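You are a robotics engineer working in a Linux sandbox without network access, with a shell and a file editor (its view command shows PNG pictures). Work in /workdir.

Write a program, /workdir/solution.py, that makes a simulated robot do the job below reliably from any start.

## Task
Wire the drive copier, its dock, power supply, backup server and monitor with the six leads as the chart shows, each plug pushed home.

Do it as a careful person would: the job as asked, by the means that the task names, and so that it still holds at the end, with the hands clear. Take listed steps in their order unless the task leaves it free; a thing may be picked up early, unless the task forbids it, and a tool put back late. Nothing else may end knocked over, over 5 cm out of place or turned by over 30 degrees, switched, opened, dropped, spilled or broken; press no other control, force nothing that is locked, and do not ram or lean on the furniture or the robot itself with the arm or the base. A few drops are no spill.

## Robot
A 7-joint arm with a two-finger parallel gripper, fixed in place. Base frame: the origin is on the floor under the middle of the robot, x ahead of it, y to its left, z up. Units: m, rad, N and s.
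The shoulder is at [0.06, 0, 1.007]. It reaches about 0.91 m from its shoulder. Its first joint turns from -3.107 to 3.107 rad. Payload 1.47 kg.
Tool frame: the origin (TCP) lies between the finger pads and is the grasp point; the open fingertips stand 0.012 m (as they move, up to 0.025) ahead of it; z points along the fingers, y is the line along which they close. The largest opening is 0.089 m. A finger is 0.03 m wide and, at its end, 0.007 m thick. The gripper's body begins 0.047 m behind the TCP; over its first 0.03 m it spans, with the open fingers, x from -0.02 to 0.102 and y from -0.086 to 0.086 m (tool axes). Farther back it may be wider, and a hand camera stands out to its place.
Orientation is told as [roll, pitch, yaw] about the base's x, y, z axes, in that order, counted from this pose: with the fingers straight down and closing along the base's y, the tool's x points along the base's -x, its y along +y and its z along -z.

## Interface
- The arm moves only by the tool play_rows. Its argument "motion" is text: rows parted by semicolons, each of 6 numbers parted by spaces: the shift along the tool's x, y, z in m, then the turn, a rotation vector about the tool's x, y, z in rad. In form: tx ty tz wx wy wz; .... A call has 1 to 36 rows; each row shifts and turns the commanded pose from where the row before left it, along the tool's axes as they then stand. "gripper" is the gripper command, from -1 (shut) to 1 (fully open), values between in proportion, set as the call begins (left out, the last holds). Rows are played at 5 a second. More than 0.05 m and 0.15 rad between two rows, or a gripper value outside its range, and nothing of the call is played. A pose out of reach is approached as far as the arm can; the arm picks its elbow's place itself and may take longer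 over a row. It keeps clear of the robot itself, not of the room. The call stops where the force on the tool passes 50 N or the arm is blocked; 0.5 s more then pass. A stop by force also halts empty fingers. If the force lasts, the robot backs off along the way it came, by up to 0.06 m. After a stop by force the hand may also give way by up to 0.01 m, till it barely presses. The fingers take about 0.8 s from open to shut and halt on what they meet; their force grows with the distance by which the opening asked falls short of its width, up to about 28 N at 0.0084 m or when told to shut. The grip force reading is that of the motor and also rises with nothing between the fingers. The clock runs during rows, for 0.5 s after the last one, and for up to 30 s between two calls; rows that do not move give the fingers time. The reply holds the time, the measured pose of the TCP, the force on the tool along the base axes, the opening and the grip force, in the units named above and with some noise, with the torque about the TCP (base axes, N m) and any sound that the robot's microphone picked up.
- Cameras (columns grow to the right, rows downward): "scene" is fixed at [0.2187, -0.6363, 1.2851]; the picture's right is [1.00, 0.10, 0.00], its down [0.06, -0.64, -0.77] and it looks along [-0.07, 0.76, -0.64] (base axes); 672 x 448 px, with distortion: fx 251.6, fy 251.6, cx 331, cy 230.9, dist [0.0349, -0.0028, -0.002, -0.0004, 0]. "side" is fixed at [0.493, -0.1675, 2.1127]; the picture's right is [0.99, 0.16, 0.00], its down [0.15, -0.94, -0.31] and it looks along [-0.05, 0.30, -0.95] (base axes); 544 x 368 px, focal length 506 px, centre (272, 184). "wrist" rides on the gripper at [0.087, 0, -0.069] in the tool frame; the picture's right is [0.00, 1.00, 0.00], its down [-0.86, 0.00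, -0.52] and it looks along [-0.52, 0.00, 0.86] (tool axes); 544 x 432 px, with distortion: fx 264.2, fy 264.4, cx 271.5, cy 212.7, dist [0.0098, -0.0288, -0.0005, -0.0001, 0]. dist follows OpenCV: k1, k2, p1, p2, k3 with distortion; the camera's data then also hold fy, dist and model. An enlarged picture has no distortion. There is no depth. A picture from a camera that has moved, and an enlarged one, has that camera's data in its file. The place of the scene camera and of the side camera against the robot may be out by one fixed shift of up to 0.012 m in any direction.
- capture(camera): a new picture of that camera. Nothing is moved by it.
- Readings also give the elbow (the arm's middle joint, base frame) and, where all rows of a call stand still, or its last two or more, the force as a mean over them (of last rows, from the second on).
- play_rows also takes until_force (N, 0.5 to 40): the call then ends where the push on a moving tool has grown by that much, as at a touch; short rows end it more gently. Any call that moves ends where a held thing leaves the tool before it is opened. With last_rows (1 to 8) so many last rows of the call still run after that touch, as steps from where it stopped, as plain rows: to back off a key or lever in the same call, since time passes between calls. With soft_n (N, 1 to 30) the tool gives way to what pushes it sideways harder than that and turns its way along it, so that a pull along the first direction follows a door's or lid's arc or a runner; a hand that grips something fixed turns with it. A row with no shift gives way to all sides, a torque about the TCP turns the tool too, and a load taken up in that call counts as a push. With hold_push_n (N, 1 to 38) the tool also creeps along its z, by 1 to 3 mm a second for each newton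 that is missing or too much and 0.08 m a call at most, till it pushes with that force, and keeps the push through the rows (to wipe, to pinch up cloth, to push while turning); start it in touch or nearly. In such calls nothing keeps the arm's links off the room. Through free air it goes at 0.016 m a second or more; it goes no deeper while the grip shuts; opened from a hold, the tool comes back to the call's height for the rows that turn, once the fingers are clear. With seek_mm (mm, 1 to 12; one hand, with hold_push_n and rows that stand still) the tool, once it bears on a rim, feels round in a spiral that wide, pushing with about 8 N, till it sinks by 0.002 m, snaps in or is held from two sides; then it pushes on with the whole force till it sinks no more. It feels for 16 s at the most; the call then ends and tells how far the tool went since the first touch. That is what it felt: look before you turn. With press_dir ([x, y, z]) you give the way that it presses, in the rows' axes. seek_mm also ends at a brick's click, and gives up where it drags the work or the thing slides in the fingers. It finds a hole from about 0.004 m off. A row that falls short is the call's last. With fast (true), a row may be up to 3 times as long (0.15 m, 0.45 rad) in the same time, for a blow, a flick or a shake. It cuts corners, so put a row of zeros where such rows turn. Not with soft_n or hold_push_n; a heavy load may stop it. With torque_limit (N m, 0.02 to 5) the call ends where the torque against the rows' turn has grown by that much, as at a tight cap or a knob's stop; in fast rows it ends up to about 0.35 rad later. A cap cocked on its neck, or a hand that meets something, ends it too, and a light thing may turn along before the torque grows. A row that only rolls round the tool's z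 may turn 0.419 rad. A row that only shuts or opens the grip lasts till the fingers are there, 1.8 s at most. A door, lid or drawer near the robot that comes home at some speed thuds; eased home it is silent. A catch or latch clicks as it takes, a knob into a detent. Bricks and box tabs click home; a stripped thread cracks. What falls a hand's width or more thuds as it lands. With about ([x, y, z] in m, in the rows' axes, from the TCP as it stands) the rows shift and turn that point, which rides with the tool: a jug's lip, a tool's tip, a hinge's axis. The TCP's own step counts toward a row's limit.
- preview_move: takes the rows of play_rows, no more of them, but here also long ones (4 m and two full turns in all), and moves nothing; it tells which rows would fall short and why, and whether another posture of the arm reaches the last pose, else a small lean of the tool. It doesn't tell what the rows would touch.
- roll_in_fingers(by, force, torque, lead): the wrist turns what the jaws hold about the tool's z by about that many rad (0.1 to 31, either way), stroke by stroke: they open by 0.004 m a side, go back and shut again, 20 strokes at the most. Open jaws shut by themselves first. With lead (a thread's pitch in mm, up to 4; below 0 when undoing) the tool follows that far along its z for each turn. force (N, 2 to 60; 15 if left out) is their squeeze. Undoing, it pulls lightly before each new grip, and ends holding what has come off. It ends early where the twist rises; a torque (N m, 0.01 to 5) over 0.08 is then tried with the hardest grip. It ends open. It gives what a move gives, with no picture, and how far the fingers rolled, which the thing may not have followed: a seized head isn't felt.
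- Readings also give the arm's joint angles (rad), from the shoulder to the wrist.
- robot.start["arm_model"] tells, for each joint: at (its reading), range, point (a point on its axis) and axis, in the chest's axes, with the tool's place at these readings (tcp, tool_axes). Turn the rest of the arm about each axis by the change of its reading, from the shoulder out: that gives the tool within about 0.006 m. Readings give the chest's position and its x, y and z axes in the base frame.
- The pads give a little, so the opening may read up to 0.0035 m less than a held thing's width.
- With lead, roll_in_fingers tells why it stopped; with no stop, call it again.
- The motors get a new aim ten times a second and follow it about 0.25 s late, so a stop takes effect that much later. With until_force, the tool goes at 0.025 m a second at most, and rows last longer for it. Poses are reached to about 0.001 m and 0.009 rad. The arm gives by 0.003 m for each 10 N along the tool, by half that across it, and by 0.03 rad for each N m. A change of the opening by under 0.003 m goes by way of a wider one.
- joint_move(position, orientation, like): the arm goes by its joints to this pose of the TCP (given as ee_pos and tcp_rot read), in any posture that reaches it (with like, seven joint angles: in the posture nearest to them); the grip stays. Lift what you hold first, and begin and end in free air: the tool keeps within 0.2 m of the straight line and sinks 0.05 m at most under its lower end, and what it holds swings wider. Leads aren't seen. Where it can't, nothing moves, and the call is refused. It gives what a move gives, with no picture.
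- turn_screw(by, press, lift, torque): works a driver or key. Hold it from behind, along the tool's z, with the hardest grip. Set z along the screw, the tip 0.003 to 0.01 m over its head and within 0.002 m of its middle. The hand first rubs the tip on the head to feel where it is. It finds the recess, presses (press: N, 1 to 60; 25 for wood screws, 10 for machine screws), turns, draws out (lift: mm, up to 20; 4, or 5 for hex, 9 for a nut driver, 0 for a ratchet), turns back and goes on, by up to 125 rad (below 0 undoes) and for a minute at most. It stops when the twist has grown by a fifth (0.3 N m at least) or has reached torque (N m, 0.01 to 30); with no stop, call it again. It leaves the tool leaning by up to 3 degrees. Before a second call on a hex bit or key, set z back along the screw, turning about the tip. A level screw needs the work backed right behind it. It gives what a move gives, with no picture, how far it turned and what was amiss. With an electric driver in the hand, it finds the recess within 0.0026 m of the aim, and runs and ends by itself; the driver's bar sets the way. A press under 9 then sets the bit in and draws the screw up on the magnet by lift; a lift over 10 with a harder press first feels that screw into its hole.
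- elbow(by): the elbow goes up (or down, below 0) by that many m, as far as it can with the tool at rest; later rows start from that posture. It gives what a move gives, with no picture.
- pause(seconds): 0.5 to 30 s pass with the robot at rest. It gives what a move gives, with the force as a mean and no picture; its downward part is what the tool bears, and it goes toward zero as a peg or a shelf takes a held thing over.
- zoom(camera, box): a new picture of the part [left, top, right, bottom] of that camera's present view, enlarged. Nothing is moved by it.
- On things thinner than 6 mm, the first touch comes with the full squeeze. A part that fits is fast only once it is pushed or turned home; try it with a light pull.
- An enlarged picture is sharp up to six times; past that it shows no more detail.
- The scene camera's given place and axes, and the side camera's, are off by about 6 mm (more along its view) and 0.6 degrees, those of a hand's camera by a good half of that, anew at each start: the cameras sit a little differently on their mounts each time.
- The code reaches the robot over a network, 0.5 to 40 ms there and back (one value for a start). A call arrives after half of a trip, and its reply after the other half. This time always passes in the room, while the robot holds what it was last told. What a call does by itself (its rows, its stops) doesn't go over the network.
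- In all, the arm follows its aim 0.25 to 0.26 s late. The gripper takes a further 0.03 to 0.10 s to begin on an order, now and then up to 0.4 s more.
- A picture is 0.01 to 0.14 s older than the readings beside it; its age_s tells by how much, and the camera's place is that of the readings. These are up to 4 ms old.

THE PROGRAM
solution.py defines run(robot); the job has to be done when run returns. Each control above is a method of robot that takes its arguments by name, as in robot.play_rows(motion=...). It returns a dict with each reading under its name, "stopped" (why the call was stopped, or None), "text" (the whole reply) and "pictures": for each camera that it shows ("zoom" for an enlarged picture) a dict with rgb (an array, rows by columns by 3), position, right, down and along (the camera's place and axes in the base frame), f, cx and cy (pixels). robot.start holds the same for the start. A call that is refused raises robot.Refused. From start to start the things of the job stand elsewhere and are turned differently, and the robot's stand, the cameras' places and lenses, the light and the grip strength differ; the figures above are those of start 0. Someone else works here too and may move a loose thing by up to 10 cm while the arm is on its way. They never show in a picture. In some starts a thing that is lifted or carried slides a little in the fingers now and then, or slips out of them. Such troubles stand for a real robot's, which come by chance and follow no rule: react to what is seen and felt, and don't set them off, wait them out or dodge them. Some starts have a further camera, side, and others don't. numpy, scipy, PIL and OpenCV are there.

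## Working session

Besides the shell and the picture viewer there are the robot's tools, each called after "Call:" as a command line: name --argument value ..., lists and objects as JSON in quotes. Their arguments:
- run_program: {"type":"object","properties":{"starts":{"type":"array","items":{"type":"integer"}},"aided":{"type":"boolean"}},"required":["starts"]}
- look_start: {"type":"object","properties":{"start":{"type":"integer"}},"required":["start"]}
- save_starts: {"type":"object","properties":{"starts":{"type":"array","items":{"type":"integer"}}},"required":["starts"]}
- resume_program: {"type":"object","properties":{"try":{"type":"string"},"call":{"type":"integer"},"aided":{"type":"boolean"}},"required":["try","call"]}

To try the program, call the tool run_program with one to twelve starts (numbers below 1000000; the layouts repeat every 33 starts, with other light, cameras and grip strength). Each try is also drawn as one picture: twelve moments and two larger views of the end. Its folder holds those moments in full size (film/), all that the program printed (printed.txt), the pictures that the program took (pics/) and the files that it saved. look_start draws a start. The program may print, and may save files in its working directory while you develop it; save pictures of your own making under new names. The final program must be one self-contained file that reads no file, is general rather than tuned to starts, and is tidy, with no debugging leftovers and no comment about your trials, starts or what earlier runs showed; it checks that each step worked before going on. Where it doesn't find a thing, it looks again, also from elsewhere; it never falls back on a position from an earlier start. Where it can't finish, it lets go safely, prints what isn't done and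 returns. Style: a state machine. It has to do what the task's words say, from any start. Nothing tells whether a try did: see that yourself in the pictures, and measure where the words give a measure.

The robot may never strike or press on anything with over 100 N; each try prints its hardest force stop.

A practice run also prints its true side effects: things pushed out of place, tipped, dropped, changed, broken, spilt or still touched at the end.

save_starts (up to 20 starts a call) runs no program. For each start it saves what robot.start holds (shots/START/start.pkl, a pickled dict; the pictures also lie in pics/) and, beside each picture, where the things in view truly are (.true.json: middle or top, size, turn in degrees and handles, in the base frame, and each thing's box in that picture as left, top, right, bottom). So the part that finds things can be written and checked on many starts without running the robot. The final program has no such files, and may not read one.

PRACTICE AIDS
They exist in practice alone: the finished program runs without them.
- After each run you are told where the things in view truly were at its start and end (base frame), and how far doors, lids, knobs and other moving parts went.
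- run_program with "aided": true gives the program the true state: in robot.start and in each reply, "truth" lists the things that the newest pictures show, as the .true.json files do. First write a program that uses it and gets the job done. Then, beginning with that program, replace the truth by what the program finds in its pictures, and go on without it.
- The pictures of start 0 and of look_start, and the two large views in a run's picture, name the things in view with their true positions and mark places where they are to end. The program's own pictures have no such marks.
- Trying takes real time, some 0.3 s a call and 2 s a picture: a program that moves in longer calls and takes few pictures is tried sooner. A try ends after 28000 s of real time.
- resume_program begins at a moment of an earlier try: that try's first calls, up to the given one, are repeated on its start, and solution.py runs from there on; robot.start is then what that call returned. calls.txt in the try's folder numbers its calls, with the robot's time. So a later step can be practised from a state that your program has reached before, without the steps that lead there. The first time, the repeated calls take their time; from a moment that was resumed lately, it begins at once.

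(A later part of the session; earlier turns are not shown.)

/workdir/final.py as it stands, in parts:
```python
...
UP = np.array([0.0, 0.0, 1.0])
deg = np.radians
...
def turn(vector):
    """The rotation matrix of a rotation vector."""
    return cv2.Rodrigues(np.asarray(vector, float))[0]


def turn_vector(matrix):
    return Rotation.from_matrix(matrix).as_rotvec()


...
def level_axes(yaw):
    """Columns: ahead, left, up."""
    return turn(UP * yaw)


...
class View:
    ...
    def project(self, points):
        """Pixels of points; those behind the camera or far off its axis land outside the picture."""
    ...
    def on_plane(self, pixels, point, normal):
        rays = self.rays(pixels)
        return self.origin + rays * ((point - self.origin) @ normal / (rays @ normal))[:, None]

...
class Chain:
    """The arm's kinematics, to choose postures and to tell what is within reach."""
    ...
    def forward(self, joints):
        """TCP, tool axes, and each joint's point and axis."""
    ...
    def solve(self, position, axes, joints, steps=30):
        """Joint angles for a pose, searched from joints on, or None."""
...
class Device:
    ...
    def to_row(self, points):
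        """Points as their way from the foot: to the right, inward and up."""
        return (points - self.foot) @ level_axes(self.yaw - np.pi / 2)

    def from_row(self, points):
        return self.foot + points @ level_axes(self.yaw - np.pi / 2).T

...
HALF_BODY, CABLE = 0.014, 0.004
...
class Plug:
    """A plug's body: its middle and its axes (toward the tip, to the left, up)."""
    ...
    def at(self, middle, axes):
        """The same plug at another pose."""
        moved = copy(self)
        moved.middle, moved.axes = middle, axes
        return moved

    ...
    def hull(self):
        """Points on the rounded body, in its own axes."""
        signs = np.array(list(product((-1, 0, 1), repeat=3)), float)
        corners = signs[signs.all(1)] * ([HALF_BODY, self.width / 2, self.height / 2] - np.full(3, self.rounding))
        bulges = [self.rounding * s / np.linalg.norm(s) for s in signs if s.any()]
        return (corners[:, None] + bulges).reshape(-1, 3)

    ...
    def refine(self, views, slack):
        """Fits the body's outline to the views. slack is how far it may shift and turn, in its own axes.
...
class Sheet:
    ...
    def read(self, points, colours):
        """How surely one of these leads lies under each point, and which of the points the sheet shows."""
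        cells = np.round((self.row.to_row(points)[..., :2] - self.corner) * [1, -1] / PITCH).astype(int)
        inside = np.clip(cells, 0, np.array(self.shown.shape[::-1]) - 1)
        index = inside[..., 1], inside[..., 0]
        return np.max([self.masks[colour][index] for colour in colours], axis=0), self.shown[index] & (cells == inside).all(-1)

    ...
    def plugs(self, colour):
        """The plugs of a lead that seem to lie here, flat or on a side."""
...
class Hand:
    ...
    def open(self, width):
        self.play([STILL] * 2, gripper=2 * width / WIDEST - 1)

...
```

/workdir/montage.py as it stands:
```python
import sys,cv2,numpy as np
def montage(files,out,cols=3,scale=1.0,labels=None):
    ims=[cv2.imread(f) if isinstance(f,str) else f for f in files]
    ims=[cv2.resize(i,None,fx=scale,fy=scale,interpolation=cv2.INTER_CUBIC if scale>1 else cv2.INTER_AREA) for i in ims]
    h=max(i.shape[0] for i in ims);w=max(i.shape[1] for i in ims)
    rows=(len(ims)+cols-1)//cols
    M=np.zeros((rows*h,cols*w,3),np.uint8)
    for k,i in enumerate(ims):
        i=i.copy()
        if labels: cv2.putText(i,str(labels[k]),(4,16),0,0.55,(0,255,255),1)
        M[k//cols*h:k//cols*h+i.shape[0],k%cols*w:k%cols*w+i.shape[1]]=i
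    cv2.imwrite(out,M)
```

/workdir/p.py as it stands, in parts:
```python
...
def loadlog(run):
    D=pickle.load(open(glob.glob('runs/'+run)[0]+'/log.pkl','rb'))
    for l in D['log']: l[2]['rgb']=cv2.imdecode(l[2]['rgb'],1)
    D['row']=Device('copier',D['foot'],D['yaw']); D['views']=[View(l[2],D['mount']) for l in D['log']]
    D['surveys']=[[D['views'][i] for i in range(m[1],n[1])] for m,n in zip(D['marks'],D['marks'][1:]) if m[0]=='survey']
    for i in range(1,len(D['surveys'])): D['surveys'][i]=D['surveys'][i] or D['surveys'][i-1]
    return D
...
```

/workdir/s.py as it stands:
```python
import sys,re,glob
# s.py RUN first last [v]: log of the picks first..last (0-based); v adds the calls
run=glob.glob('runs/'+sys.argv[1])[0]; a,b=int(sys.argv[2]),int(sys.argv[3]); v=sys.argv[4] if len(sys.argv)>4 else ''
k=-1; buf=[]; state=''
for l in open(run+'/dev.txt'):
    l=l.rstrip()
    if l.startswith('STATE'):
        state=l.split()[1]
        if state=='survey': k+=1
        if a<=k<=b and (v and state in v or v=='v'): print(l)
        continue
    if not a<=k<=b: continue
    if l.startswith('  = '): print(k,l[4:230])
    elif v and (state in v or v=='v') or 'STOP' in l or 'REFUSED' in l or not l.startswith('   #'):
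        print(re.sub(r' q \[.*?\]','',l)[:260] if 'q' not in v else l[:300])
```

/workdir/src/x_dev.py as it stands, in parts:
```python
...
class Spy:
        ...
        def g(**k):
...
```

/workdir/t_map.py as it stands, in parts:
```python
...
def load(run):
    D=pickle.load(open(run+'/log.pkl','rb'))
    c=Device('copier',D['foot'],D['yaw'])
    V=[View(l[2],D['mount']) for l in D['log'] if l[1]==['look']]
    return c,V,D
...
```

View /workdir/v/a.png

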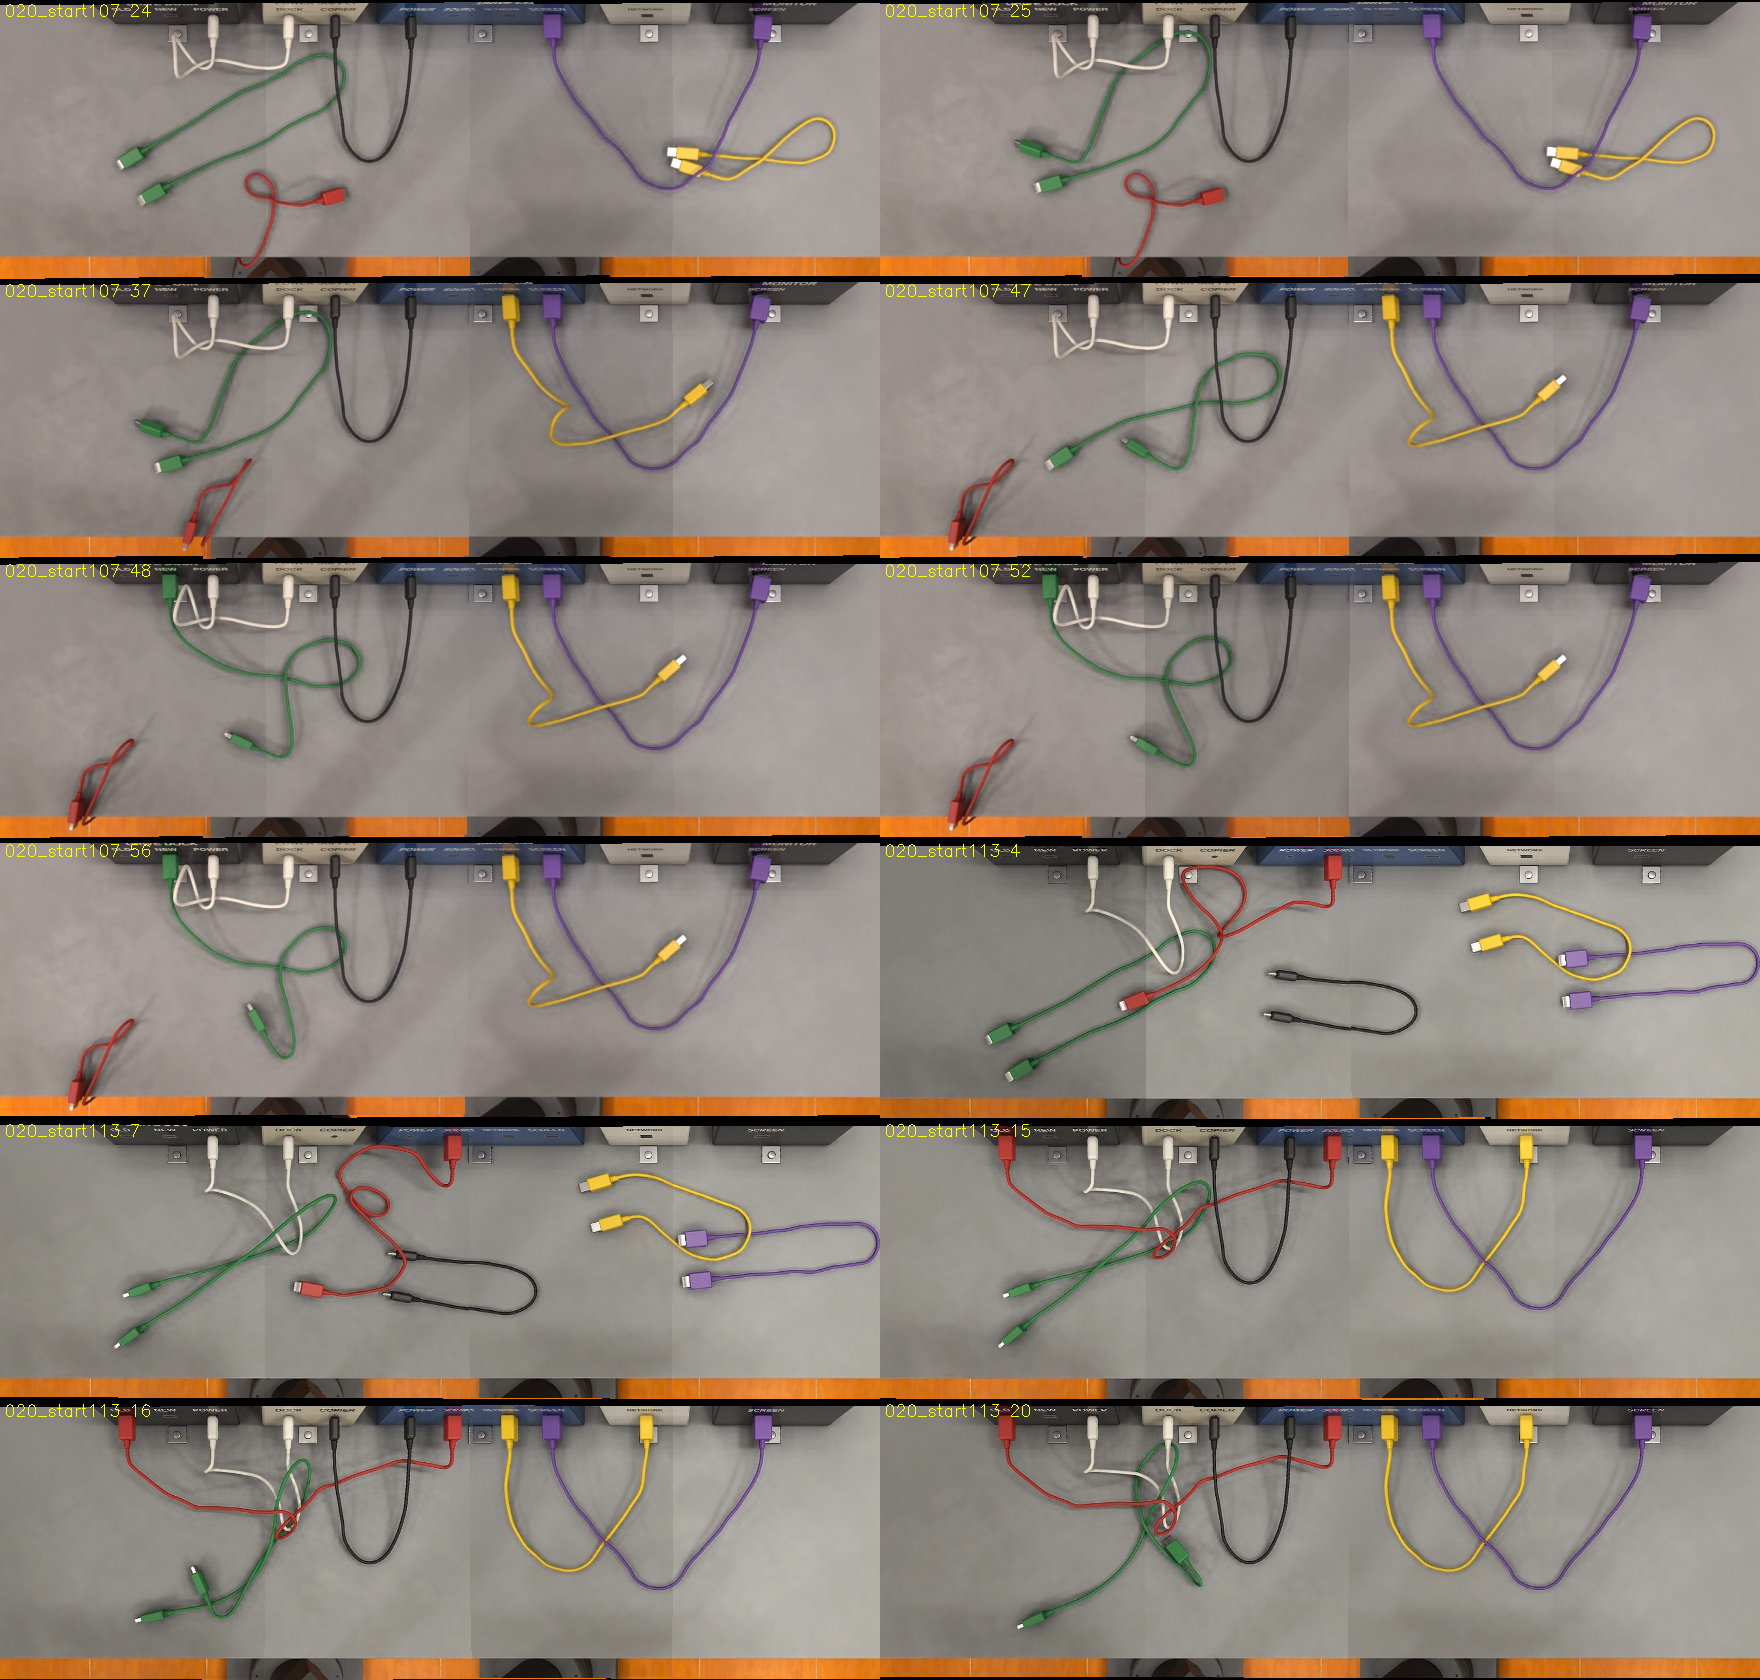

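```bash
cd /workdir && cp -r src src_v3 && cat > t_pose.py <<'EOF'
# t_pose.py 'RUNS': wide pose search on the logged inspect pictures
from p import *
import re,time
def cases(run):
    D=loadlog(run); L=open(glob.glob('runs/'+run)[0]+'/dev.txt').read().split('\n'); k=-1; plugs={}
    for l in L:
        if l.startswith('STATE survey'): k+=1
        if l.startswith('  = plug'): plugs[k]=l
    k=-1
    for m,n in zip(D['marks'],D['marks'][1:]):
        k+=m[0]=='survey'
        if m[0]=='inspect' and k in plugs and n[1]-m[1]==2:
            l=plugs[k]; g=re.search(r'plug (\w+) \((\S+) (\S+) (\S+)\) yaw (\S+) pitch (\S+) roll (\S+) fit (\S+)',l)
            row=D['row']; p=Plug(g[1],row.from_row(np.array([float(g[i]) for i in (2,3,4)])/1e3),level_axes(row.yaw+deg(float(g[5]))))
            yield k,row,p,D['views'][m[1]:n[1]],float(g[8]),l
def ang(p):
    return np.degrees(np.arcsin(p.axes[2,0])),np.degrees(np.arctan2(p.axes[2,1],p.axes[2,2]))
def search(row,p,views):
    res=[]
    for pitch in (0,-18,-36,15):
        for roll in (0,30,-30,60,-60,90) if p.width!=p.height else (0,30,-30):
            for lift in (0,0.008):
                axes=p.axes@turn([0,-deg(pitch),0])@turn([deg(roll),0,0])
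                z=-min((p.hull()@axes[2]).min(),(HALF_BODY+p.tip)*axes[2,0]-0.002)+lift
                q=p.at(views[0].on_plane(views[0].project(p.middle),row.foot+z*UP,UP)[0],axes)
                q.refine(views,np.array([0.004,0.004,0.004,0.25,0.2,0.15])); res.append((q.fit,pitch,roll,lift,q))
    return sorted(res,key=lambda r:-r[0])
if __name__=='__main__':
  for run in sorted(glob.glob('runs/'+sys.argv[1])):
    for k,row,p,views,fit,l in cases(run[5:]):
        if fit>=0.84 and 'side' not in l or 'side' in l and k%3: continue
        t=time.time(); r=search(row,p,views); b=r[0][4]
        alt=next((x for x in r if np.linalg.norm(turn_vector(x[4].axes.T@b.axes))>0.3 and abs(x[4].axes[:,1]@b.axes[:,1])<0.95 or abs(x[4].axes[2,0]-b.axes[2,0])>0.15),r[-1])
        print(run[-3:],k,p.colour[0],'S'*('side' in l),'old %.2f'%fit,'new %.2f z %.0f p %.0f r %.0f'%(b.fit,1e3*row.to_row(b.middle)[2],*ang(b)),'n',sum(x[0]>b.fit-0.03 for x in r),'| alt %.2f p %.0f r %.0f'%(alt[0],*ang(alt[4])),l.split('TRUE')[1] if 'TRUE' in l else '',flush=True)
  print(time.time()-t)
EOF
export OMP_NUM_THREADS=1 OPENBLAS_NUM_THREADS=1; (python3 t_pose.py '019_*' > /tmp/a.txt &  python3 t_pose.py '020_*' > /tmp/b.txt; wait); head -30 /tmp/a.txt; cat /tmp/b.txt
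```

```text
100 1 b  old 0.82 new 0.92 z 9 p -16 r 5 n 6 | alt 0.88 p -7 r 7  (-95.1 -130.5 6.7) tilt 90
100 2 p  old 0.83 new 0.84 z 8 p 1 r -4 n 11 | alt 0.82 p -3 r -46 
100 6 p  old 0.42 new 0.88 z 11 p -0 r 91 n 4 | alt 0.63 p -11 r 91 
100 13 y  old 0.74 new 0.77 z 8 p 2 r 5 n 7 | alt 0.76 p -4 r 79  (206.0 -79.7 5.7) tilt 90
100 21 p  old 0.63 new 0.95 z 14 p -6 r 106 n 14 | alt 0.84 p -7 r 70 
101 17 w  old 0.75 new 0.86 z 12 p -23 r 11 n 9 | alt 0.84 p -26 r -23  (-303.8 -82.0 13.3) tilt 62
101 18 w  old 0.60 new 0.89 z 15 p -35 r 14 n 7 | alt 0.82 p -36 r -15  (-349.0 -148.5 14.3) tilt 58
101 19 w  old 0.54 new 0.89 z 17 p -39 r 42 n 5 | alt 0.86 p -38 r -37  (-245.1 -119.4 16.3) tilt 50
101 20 w  old 0.52 new 0.86 z 19 p -44 r 26 n 3 | alt 0.80 p -48 r 7  (-236.6 -119.4 17.3) tilt 49
101 21 w  old 0.57 new 0.86 z 17 p -41 r 28 n 3 | alt 0.78 p -46 r 0  (-236.6 -119.4 16.3) tilt 51
101 23 w  old 0.62 new 0.85 z 15 p -38 r 17 n 7 | alt 0.83 p -35 r -36  (-247.2 -100.3 15.3) tilt 55
101 31 w  old 0.66 new 0.74 z 14 p -43 r 4 n 5 | alt 0.74 p 23 r 24  (-303.0 -156.2 8.3) tilt 82
102 2 b  old 0.74 new 0.88 z 4 p 0 r 7 n 3 | alt 0.76 p -11 r -2  (-185.8 -62.8 5.9) tilt 90
102 4 w  old 0.79 new 0.82 z 6 p -1 r -4 n 17 | alt 0.81 p -0 r 24  (-11.9 -99.5 5.9) tilt 90
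102 10 p  old 0.69 new 0.88 z 15 p 7 r -5 n 3 | alt 0.86 p -11 r -4 
102 11 p  old 0.78 new 0.85 z 11 p 4 r 12 n 3 | alt 0.84 p -10 r 7 
102 17 p  old 0.76 new 0.81 z 10 p -4 r 11 n 2 | alt 0.79 p -17 r 9 
102 22 y  old 0.61 new 0.86 z 37 p -24 r 91 n 1 | alt 0.80 p -17 r -3  (216.5 -19.6 33.9) tilt 91
103 2 p  old 0.82 new 0.83 z 6 p -3 r 6 n 9 | alt 0.80 p -5 r 26 
103 10 g  old 0.42 new 0.93 z 12 p -9 r 90 n 6 | alt 0.93 p 5 r 86  (-4.9 -117.4 10.5) tilt 82
103 11 g  old 0.43 new 0.93 z 11 p -9 r -90 n 7 | alt 0.93 p 3 r -91  (-0.7 -117.4 10.5) tilt 82
103 23 g  old 0.39 new 0.92 z 9 p -1 r 92 n 8 | alt 0.91 p -10 r 92  (-2.8 -118.2 10.5) tilt 83
103 25 g  old 0.42 new 0.93 z 11 p -10 r 92 n 8 | alt 0.91 p -0 r 92  (-7.0 -118.2 10.5) tilt 83
103 26 g  old 0.41 new 0.92 z 11 p -8 r 90 n 7 | alt 0.91 p 1 r 90  (36.8 -142.2 10.5) tilt 84
103 28 g  old 0.41 new 0.92 z 10 p -0 r 90 n 9 | alt 0.91 p -9 r 87  (40.3 -142.9 10.5) tilt 84
103 29 g  old 0.42 new 0.94 z 11 p -10 r -90 n 3 | alt 0.91 p 0 r -90  (38.9 -142.9 10.5) tilt 84
103 30 g  old 0.81 new 0.90 z 10 p -12 r 7 n 14 | alt 0.90 p -37 r 5  (-31.1 -115.3 9.5) tilt 80
104 12 r  old 0.76 new 0.79 z 6 p 9 r -5 n 6 | alt 0.78 p -3 r -1  (-269.4 -74.4 5.3) tilt 90
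104 13 r  old 0.82 new 0.82 z 7 p -5 r 0 n 9 | alt 0.80 p -30 r 0  (-227.7 -72.3 5.3) tilt 90
104 14 r  old 0.42 new 0.93 z 9 p 3 r 90 n 4 | alt 0.93 p -7 r 90  (-282.2 -70.2 8.3) tilt 90
107 6 r S old 0.92 new 0.92 z 10 p -9 r 88 n 9 | alt 0.91 p 5 r 88 
107 9 r S old 0.93 new 0.93 z 10 p 2 r 78 n 8 | alt 0.88 p -8 r 77 
107 10 r  old 0.78 new 0.93 z 11 p 1 r 71 n 10 | alt 0.82 p 7 r -2 
107 13 w  old 0.82 new 0.93 z 13 p -32 r -0 n 7 | alt 0.92 p -7 r -21 
107 14 w  old 0.79 new 0.89 z 11 p -23 r -13 n 5 | alt 0.87 p -21 r 12 
107 15 r S old 0.85 new 0.91 z 10 p -1 r 84 n 7 | alt 0.88 p -12 r 86 
107 25 y  old 0.78 new 0.87 z 11 p 1 r 70 n 10 | alt 0.79 p -4 r -23 
107 26 y  old 0.71 new 0.69 z 7 p 3 r -3 n 10 | alt 0.68 p -4 r -68 
107 27 g  old 0.76 new 0.92 z 9 p -2 r -52 n 11 | alt 0.78 p -2 r -17 
107 29 y  old 0.70 new 0.69 z 7 p 1 r -2 n 14 | alt 0.68 p 1 r -67 
107 34 y  old 0.76 new 0.74 z 7 p -0 r -4 n 6 | alt 0.72 p -26 r 2 
107 35 y  old 0.71 new 0.93 z 10 p -1 r 44 n 12 | alt 0.88 p -2 r -37 
107 36 y  old 0.82 new 0.92 z 9 p 0 r 71 n 10 | alt 0.84 p 2 r -10 
107 39 y S old 0.92 new 0.93 z 14 p -21 r 1 n 15 | alt 0.93 p -8 r -88 
107 40 y  old 0.79 new 0.93 z 9 p -0 r 83 n 7 | alt 0.89 p -24 r -0 
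107 43 g  old 0.76 new 0.93 z 10 p -1 r 125 n 11 | alt 0.78 p 1 r -4 
107 45 g  old 0.71 new 0.84 z 10 p -1 r -63 n 6 | alt 0.76 p -12 r 1 
107 48 g S old 0.91 new 0.91 z 8 p 1 r -87 n 8 | alt 0.90 p -11 r -87 
107 49 g  old 0.70 new 0.93 z 10 p 0 r -74 n 6 | alt 0.84 p -11 r 104 
107 51 g S old 0.93 new 0.92 z 9 p -2 r -85 n 8 | alt 0.85 p -34 r -87 
107 54 g S old 0.92 new 0.93 z 10 p -6 r 90 n 7 | alt 0.86 p -31 r 91 
107 57 r S old 0.48 new 0.54 z 8 p -2 r 94 n 2 | alt 0.47 p 1 r 25 
108 1 w  old 0.83 new 0.91 z 8 p -7 r 13 n 13 | alt 0.89 p -12 r -8 
108 5 b  old 0.82 new 0.83 z 7 p 0 r 0 n 17 | alt 0.81 p -10 r -2 
109 6 w  old 0.66 new 0.88 z 13 p -27 r 8 n 5 | alt 0.82 p -21 r -30 
109 7 w  old 0.76 new 0.89 z 13 p -26 r 15 n 4 | alt 0.85 p -25 r -8 
109 8 w  old 0.78 new 0.90 z 11 p -16 r 30 n 4 | alt 0.84 p -25 r -4 
109 9 w  old 0.76 new 0.89 z 12 p -17 r 31 n 4 | alt 0.86 p -26 r 23 
109 10 w  old 0.74 new 0.91 z 12 p -19 r 28 n 11 | alt 0.89 p -14 r -51 
111 8 b  old 0.81 new 0.86 z 8 p 4 r 5 n 7 | alt 0.84 p -4 r -14 
111 13 y  old 0.76 new 0.76 z 8 p 1 r 3 n 18 | alt 0.71 p 1 r -73 
112 10 y  old 0.82 new 0.82 z 8 p -6 r -0 n 9 | alt 0.80 p 9 r 5 
112 11 y  old 0.78 new 0.79 z 7 p 4 r 3 n 7 | alt 0.78 p -5 r 1 
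113 15 g S old 0.93 new 0.94 z 9 p 1 r -88 n 6 | alt 0.93 p -11 r 89 
113 20 g  old 0.79 new 0.89 z 10 p -20 r -1 n 4 | alt 0.83 p -45 r 0 
114 12 y S old 0.80 new 0.93 z 8 p 19 r -90 n 4 | alt 0.92 p -36 r 89 
114 14 y  old 0.69 new 0.76 z 17 p -47 r 97 n 2 | alt 0.74 p -52 r 6 
115 12 y  old 0.69 new 0.72 z 14 p 0 r 55 n 7 | alt 0.66 p -9 r -27 
115 13 y  old 0.83 new 0.84 z 9 p 1 r 6 n 11 | alt 0.80 p -1 r -68 
115 17 y  old 0.83 new 0.85 z 8 p 2 r -3 n 11 | alt 0.82 p -1 r -70 
117 8 w  old 0.75 new 0.84 z 5 p -13 r -11 n 9 | alt 0.82 p 2 r -14 
117 9 w  old 0.81 new 0.83 z 6 p -4 r 5 n 8 | alt 0.80 p 8 r 13 
118 1 w  old 0.82 new 0.90 z 12 p 5 r -31 n 6 | alt 0.89 p 4 r 37 
118 4 b  old 0.68 new 0.75 z 8 p -1 r 12 n 2 | alt 0.70 p -18 r 1 
118 6 r  old 0.49 new 0.82 z 15 p -30 r -19 n 7 | alt 0.62 p -6 r -29 
118 7 r  old 0.82 new 0.93 z 12 p -26 r -0 n 7 | alt 0.86 p -11 r -1 
118 9 p  old 0.81 new 0.84 z 6 p 0 r -4 n 7 | alt 0.78 p 0 r -47 
118 11 y  old 0.76 new 0.76 z 9 p -7 r 0 n 10 | alt 0.72 p 14 r -8 
118 13 r  old 0.68 new 0.79 z 12 p -28 r 0 n 5 | alt 0.72 p -16 r 16 
118 14 r  old 0.52 new 0.79 z 14 p -29 r -16 n 6 | alt 0.68 p -19 r -19 
118 15 r  old 0.68 new 0.94 z 14 p -29 r -13 n 9 | alt 0.84 p -19 r -15 
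118 16 r  old 0.75 new 0.93 z 13 p -29 r -7 n 10 | alt 0.82 p -19 r -12 
118 24 r S old 0.51 new 0.31 z 13 p -39 r -72 n 4 | alt 0.30 p 15 r 9 
118 27 r S old 0.89 new 0.93 z 12 p -11 r -85 n 15 | alt 0.92 p 6 r 90 
1.2613162994384766
```

```bash
cd /workdir && grep -h REFUSED runs/020_*/dev.txt | sort | uniq -c | cut -c1-200; grep -c REFUSED runs/020_*/dev.txt | cut -c15- | tr '\n' ' '; echo; head -c 600 runs/020_start107/calls.txt; echo; python3 s.py 020_start107 11 11 v | cut -c1-150; grep -B1 -A3 "REFUSED" runs/020_start107/dev.txt | sed -n 1,14p | cut -c1-170; python3 - <<'EOF'
import pickle
s=pickle.load(open('shots/0/start.pkl','rb')); print(s['arm_model']['range'])
EOF
python3 s.py 020_start115 2 2 align,push,put_back | cut -c1-250
```

```text
      2    REFUSED joint_move joint_move<swing_to<swing<grasp it found no way there; nothing moved
    181    REFUSED joint_move joint_move<swing_to<swing<perch it found no way there; nothing moved
107/dev.txt:96 108/dev.txt:0 109/dev.txt:6 110/dev.txt:14 111/dev.txt:0 112/dev.txt:2 113/dev.txt:54 114/dev.txt:0 115/dev.txt:0 116/dev.txt:0 117/dev.txt:5 118/dev.txt:6 
1 3.7 s joint_move
2 4.7 s pause
3 4.8 s capture
4 7.2 s joint_move
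5 8.5 s joint_move
6 9.5 s pause
7 9.6 s zoom
8 10.8 s play_rows
9 12.7 s joint_move
10 14.1 s joint_move
11 15.1 s pause
12 15.1 s zoom
13 17.7 s joint_move
14 18.7 s pause
15 18.7 s zoom
16 19.7 s play_rows
17 25.2 s joint_move
18 26.6 s joint_move
19 27.6 s pause
20 27.7 s zoom
21 29.2 s play_rows
22 33.3 s joint_move
23 34.4 s joint_move
24 35.5 s pause
25 35.5 s zoom
26 36.7 s play_rows
27 38.9 s joint_move
28 40.1 s joint_move
29 41.1 s pause
30 41.1 s zoom
31 44.1 s joint_move
32 45.2 s pause
33 45.2 s zoom
34 47.2 s pl
STATE survey #378 pic 79 real 982
   #379 play_rows move<rise<swing_to<swing t 646.8 p [0.3569, 0.2905, 0.9186] F [-0.8, -0.1, -0.3] w 0.027
   #380 joint_move joint_move<swing_to<swing<perch t 649.3 p [0.2263, 0.2891, 1.09] F [0.2, 0.4, -0.2] w 0.027
   #382 zoom look<scan<survey pic 79
   #383 zoom look<scan<survey pic 80
   #384 joint_move joint_move<swing_to<swing<perch t 652.9 p [0.5868, -0.0729, 1.0888] F [-0.4, -0.6, -0.4] w 0.027
   #386 zoom look<scan<survey pic 81
   #387 zoom look<scan<survey pic 82
11 loose r(-240 -216)48/0.94 | R(-181 -103)3/0.90 | g(-435 -166)121/0.87 | g(-407 -211)119/0.85 | w(-25 -106)99/0.87 | w(72 -134)140/0.85 | b(-68 -257
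STATE choose #387 pic 83 real 1003
11 chose red (-239.8 -215.5 6.0) yaw 48 pitch -0 roll -0 fit 0.94 ('dock', 'OLD')
STATE inspect #387 pic 83 real 1003
   #388 joint_move joint_move<swing_to<swing<perch t 660.0 p [0.2505, 0.2064, 0.9196] F [0.6, -0.1, 0.1] w 0.027
   #389 joint_move joint_move<swing_to<swing<perch t 660.9 p [0.2511, 0.2064, 0.8792] F [0.9, 0.4, -0.6] w 0.027
   #391 zoom look<inspect pic 83
   #392 play_rows move<rise<swing_to<swing t 663.0 p [0.251, 0.2076, 0.9193] F [0.8, 0.4, -0.3] w 0.027
   REFUSED joint_move joint_move<swing_to<swing<perch it found no way there; nothing moved
   #393 joint_move joint_move<swing_to<swing<perch t 665.1 p [0.3888, 0.2759, 1.0239] F [0.1, 0.3, 0.4] w 0.027
   #394 joint_move joint_move<swing_to<swing<perch t 668.7 p [0.256, 0.1167, 0.9198] F [-0.5, -0.4, -0.1] w 0.027
   #395 joint_move joint_move<swing_to<swing<perch t 669.7 p [0.256, 0.1175, 0.8696] F [-0.4, 0.2, -0.2] w 0.027
   #397 zoom look<inspect pic 84
11 plug red (-240.6 -216.0 6.3) yaw 48 pitch -2 roll -1 fit 0.93
11 plan tilt 45 skew 0 roll 0 flip 0 along -10 open 27 cost 0.2 direct
STATE grasp #397 pic 85 real 1021
   #398 play_rows open<grasp t 672.2 p [0.256, 0.1176, 0.8698] F [0.6, 0.0, 0.6] w 0.027
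   #399 play_rows move<rise<swing_to<swing t 673.9 p [0.2557, 0.1162, 0.9212] F [0.1, 0.0, -0.5] w 0.027
   #400 joint_move joint_move<swing_to<swing<grasp t 679.1 p [0.2474, 0.2496, 0.92] F [0.8, 0.2, 0.8] w 0.027
   REFUSED joint_move joint_move<swing_to<swing<grasp it found no way there; nothing moved
   #401 joint_move joint_move<swing_to<swing<grasp t 682.1 p [0.3175, 0.3428, 1.0241] F [0.3, 0.0, 0.0] w 0.027
   #402 joint_move joint_move<swing_to<swing<grasp t 685.0 p [0.2472, 0.2495, 0.9198] F [0.1, 0.1, -0.4] w 0.027
   REFUSED joint_move joint_move<swing_to<swing<grasp it found no way there; nothing moved
11 grasp failed w 27.0 dz 149.8
STATE give_up #402 pic 85 real 1036
   #403 play_rows open<let_go<give_up t 686.1 p [0.2473, 0.2496, 0.9197] F [0.0, -0.4, 0.5] w 0.0351
   #404 play_rows move<let_go<give_up t 687.8 p [0.2471, 0.2491, 0.9909] F [-0.1, -0.3, 0.5] w 0.0351
   #264 joint_move joint_move<swing_to<swing<perch t 446.4 p [0.2672, 0.2306, 0.9202] F [0.1, 0.1, -0.1] w 0.021 q [ 1.  -0.6  0.5  2.9  2.1 -0.4 -1.2]  
   REFUSED joint_move joint_move<swing_to<swing<perch it found no way there; nothing moved
   #265 joint_move joint_move<swing_to<swing<perch t 449.4 p [0.3468, 0.3187, 1.0238] F [0.5, 0.3, 1.0] w 0.021 q [ 0.8 -0.2  0.1  2.1  0.   1.2 -0. ]  
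   #266 joint_move joint_move<swing_to<swing<perch t 452.5 p [0.2672, 0.2307, 0.9202] F [-0.4, -0.1, 1.0] w 0.021 q [ 1.  -0.5  0.5  2.9  2.  -0.4 -1.2]  
   REFUSED joint_move joint_move<swing_to<swing<perch it found no way there; nothing moved
   #267 joint_move joint_move<swing_to<swing<perch t 458.0 p [0.2883, 0.2046, 0.9197] F [0.1, -0.8, 0.1] w 0.021 q [ 0.4 -0.7 -0.2  3.  -2.1 -0.3  1.6]  
   #268 joint_move joint_move<swing_to<swing<perch t 459.4 p [0.2886, 0.2043, 0.8731] F [0.8, 0.1, -0.1] w 0.021 q [ 1.  -0.7 -0.8  3.  -2.3  0.1  1.7]  
   #270 zoom look<inspect pic 60
--
   #299 joint_move joint_move<swing_to<swing<perch t 512.9 p [0.2641, 0.2149, 0.9199] F [-0.2, 0.0, 0.6] w 0.0212 q [ 1.  -0.6  0.5  2.9  2.2 -0.5 -1.2]  
   REFUSED joint_move joint_move<swing_to<swing<perch it found no way there; nothing moved
   REFUSED joint_move joint_move<swing_to<swing<perch it found no way there; nothing moved
   #300 joint_move joint_move<swing_to<swing<perch t 516.1 p [0.355, 0.3106, 1.0242] F [-0.3, 0.1, 0.5] w 0.0212 q [ 0.8 -0.2  0.   2.1  0.   1.2 -0. ]  
   #301 joint_move joint_move<swing_to<swing<perch t 519.3 p [0.2644, 0.2156, 0.9199] F [0.0, 0.2, -0.4] w 0.0212 q [ 1.  -0.6  0.5  2.9  2.2 -0.5 -1.3]  
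[[-3.05433, 3.05433], [-2.02458, 2.05949], [-3.05433, 3.05433], [-0.05236, 3.15905], [-3.05433, 3.05433], [-1.65806, 3.10669], [-3.05433, 3.05433]]
2 loose r(-235 -132)36/0.92 | g(-489 -133)61/0.92 | g(-464 -87)61/0.91 | w(-28 -69)107/0.83 | w(-13 -118)107/0.81 | b(1 -219)99/0.91 | b(-8 -168)100/0.90 | y(182 -104)107/0.95 | y(167 -54)107/0.95 | p(231 -203)80/0.90 | p(221 -2
2 chose red (-234.9 -132.0 6.0) yaw 36 pitch 0 roll 0 fit 0.92 ('dock', 'OLD')
2 plug red (-235.3 -132.3 6.3) yaw 36 pitch -2 roll 1 fit 0.93
2 plan tilt 60 skew 0 roll 0 flip 0 along -7 open 27 cost 2.2 direct
STATE align #134 pic 30 real 322
   #135 play_rows move<goes<align t 221.1 p [0.1813, 0.6127, 0.793] F [0.0, -0.2, -0.7] w 0.0169
   #137 zoom look<measure_in_hand<_m<align pic 30
2 inhand vs held: d (1.7 0.0 -4.4) pitch 10.4 fit 0.95 w 16.9
   #138 play_rows move<goes<align t 223.9 p [0.1988, 0.6306, 0.8004] F [-1.8, -0.3, 0.6] w 0.0169
STATE push #138 pic 31 real 336
   #139 play_rows press<push t 230.1 p [0.2075, 0.6402, 0.8035] F [-0.3, -1.3, -0.6] w 0.0172 STOP ['the tool went since the first touch: [0.0051, 0.0056, 0.0035]', 'stopped in row 3: it sank and bears again, or is held from two sides; the commanded 
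   #140 play_rows press<rock_home<_r<push t 231.6 p [0.2075, 0.6405, 0.8037] F [-13.1, -28.2, 7.4] w 0.0172
   #141 play_rows press<rock_home<_r<push t 236.3 p [0.2069, 0.641, 0.8031] F [-13.1, -27.0, 7.5] w 0.0172
2 rock from 1.0 False
   #142 play_rows move<push t 238.3 p [0.2068, 0.6389, 0.8026] F [3.9, 8.4, -5.4] w 0.0172
2 nose (0.8 -2.3 -1.4) -> align
STATE align #142 pic 31 real 365
   #143 play_rows move<goes<align t 240.3 p [0.1801, 0.6114, 0.7997] F [0.7, -0.5, -0.5] w 0.0172
STATE put_back #143 pic 31 real 370
   #144 play_rows move<put_back t 242.8 p [0.1477, 0.5836, 0.8201] F [-1.1, -0.7, -0.7] w 0.0172
   #145 play_rows move<put_back t 252.1 p [0.2706, 0.411, 0.8222] F [0.2, 0.3, 0.4] w 0.0172
   #146 play_rows move<put_back t 254.5 p [0.2692, 0.4116, 0.7813] F [0.2, 0.0, 0.2] w 0.0172
   #147 play_rows move<put_back t 255.8 p [0.2701, 0.4119, 0.7684] F [0.3, 0.2, -0.6] w 0.0172
```

```bash
cd /workdir && cat > t_ref.py <<'EOF'
import re,glob,pickle
exec(open('final.py').read())
ch=Chain(pickle.load(open('shots/0/start.pkl','rb')))
ok=[];bad=[]
for f in glob.glob('runs/020_*/dev.txt')+glob.glob('runs/019_*/dev.txt'):
    L=open(f).read().split('\n')
    for a,b in zip(L,L[1:]):
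        m=re.search(r'(joint_move|play_rows) (\S+) t \S+ p \[(.*?)\].* q \[(.*?)\]',a)
        if not m: continue
        q=np.array(m[4].split(),float); p=np.array(eval(m[3])); tcp,ax,pts,_=ch.forward(q)
        r=np.hypot(*(pts[5]-ch.shoulder)[:2]); d=np.linalg.norm(pts[5]-ch.shoulder); body=np.hypot(*(tcp-0.15*ax[:,2]-ch.shoulder)[:2])
        if 'REFUSED' in b and m[1]=='joint_move' and abs(p[2]-0.92)<0.003:
            q2=ch.solve(tcp-0.045*UP,ax,q); bad.append((r,d,body,q[3],q[5],q[1],p[2]))
        elif p[2]<0.9: ok.append((r,d,body,q[3],q[5],q[1],p[2],m[1]=='joint_move'))
ok=np.array(ok);bad=np.array(bad); np.set_printoptions(precision=3,suppress=True)
print(np.unique(bad.round(2),axis=0)[::2]); o=ok[ok[:,0]<0.215]; print(len(ok),len(o)); o=np.unique(o.round(2),axis=0); print(o[::max(1,len(o)//30)])
print(ch.points, ch.shoulder)
EOF
python3 t_ref.py
```

```text
[[ 0.15  0.18  0.23  3.    1.2  -0.9   0.92]
 [ 0.16  0.18  0.2   3.   -0.3  -0.7   0.92]
 [ 0.19  0.21  0.19  2.9  -0.5  -0.6   0.92]
 [ 0.19  0.21  0.21  2.9  -0.4  -0.6   0.92]
 [ 0.2   0.21  0.22  2.9  -0.4  -0.5   0.92]
 [ 0.2   0.21  0.29  2.9  -0.5  -0.4   0.92]]
6699 327
[[ 0.15  0.18  0.26  3.   -1.2   0.5   0.83  1.  ]
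 [ 0.17  0.18  0.15  3.   -1.    0.2   0.85  1.  ]
 [ 0.17  0.18  0.23  3.    0.1  -0.6   0.87  1.  ]
 [ 0.17  0.18  0.24  3.    0.8  -0.5   0.87  1.  ]
 [ 0.17  0.18  0.25  3.    0.6  -0.6   0.87  0.  ]
 [ 0.17  0.18  0.26  3.    0.4  -0.6   0.87  1.  ]
 [ 0.17  0.21  0.27  2.9   0.7  -0.7   0.88  0.  ]
 [ 0.18  0.18  0.16  3.   -0.5  -0.5   0.87  0.  ]
 [ 0.18  0.18  0.18  3.   -0.6  -0.3   0.87  1.  ]
 [ 0.18  0.18  0.23  3.    0.1  -0.9   0.87  0.  ]
 [ 0.18  0.18  0.24  3.    0.8  -0.3   0.82  1.  ]
 [ 0.18  0.18  0.26  3.   -1.2  -1.1   0.83  1.  ]
 [ 0.18  0.18  0.27  3.   -0.7  -0.7   0.87  1.  ]
 [ 0.18  0.18  0.29  3.   -0.6  -0.3   0.87  0.  ]
 [ 0.18  0.21  0.3   2.9  -1.2   0.7   0.8   0.  ]
 [ 0.19  0.21  0.21  2.9  -0.5  -0.6   0.9   1.  ]
 [ 0.19  0.21  0.27  2.9   0.7  -0.6   0.88  1.  ]
 [ 0.19  0.21  0.31  2.9  -0.9   0.4   0.79  0.  ]
 [ 0.2   0.21  0.22  2.9  -0.6  -0.4   0.89  1.  ]
 [ 0.2   0.21  0.28  2.9   0.5  -0.5   0.87  0.  ]
 [ 0.2   0.21  0.32  2.9  -0.9   0.4   0.82  0.  ]
 [ 0.21  0.21  0.2   2.9  -0.9  -0.    0.87  1.  ]
 [ 0.21  0.21  0.23  2.9   0.3  -0.2   0.82  0.  ]
 [ 0.21  0.21  0.24  2.9   0.4  -0.3   0.82  0.  ]
 [ 0.21  0.21  0.24  2.9   0.6  -0.1   0.79  0.  ]
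 [ 0.21  0.21  0.25  2.9   0.5  -0.3   0.82  0.  ]
 [ 0.21  0.21  0.26  2.9   0.5   0.6   0.82  0.  ]
 [ 0.21  0.21  0.28  2.9  -0.6  -0.    0.87  0.  ]
 [ 0.21  0.21  0.29  2.9   0.2  -0.1   0.79  0.  ]
 [ 0.21  0.21  0.32  2.9  -0.5  -0.    0.87  0.  ]
 [ 0.21  0.21  0.33  2.9  -0.4   0.    0.83  1.  ]
 [ 0.21  0.24  0.29  2.8   0.8  -0.5   0.88  1.  ]]
[[ 0.06   0.     1.007]
 [ 0.06   0.     1.007]
 [-0.009 -0.164  1.24 ]
 [ 0.033 -0.145  1.266]
 [ 0.321  0.042  1.338]
 [ 0.321  0.042  1.338]
 [ 0.382  0.088  1.241]] [0.06  0.    1.007]
```

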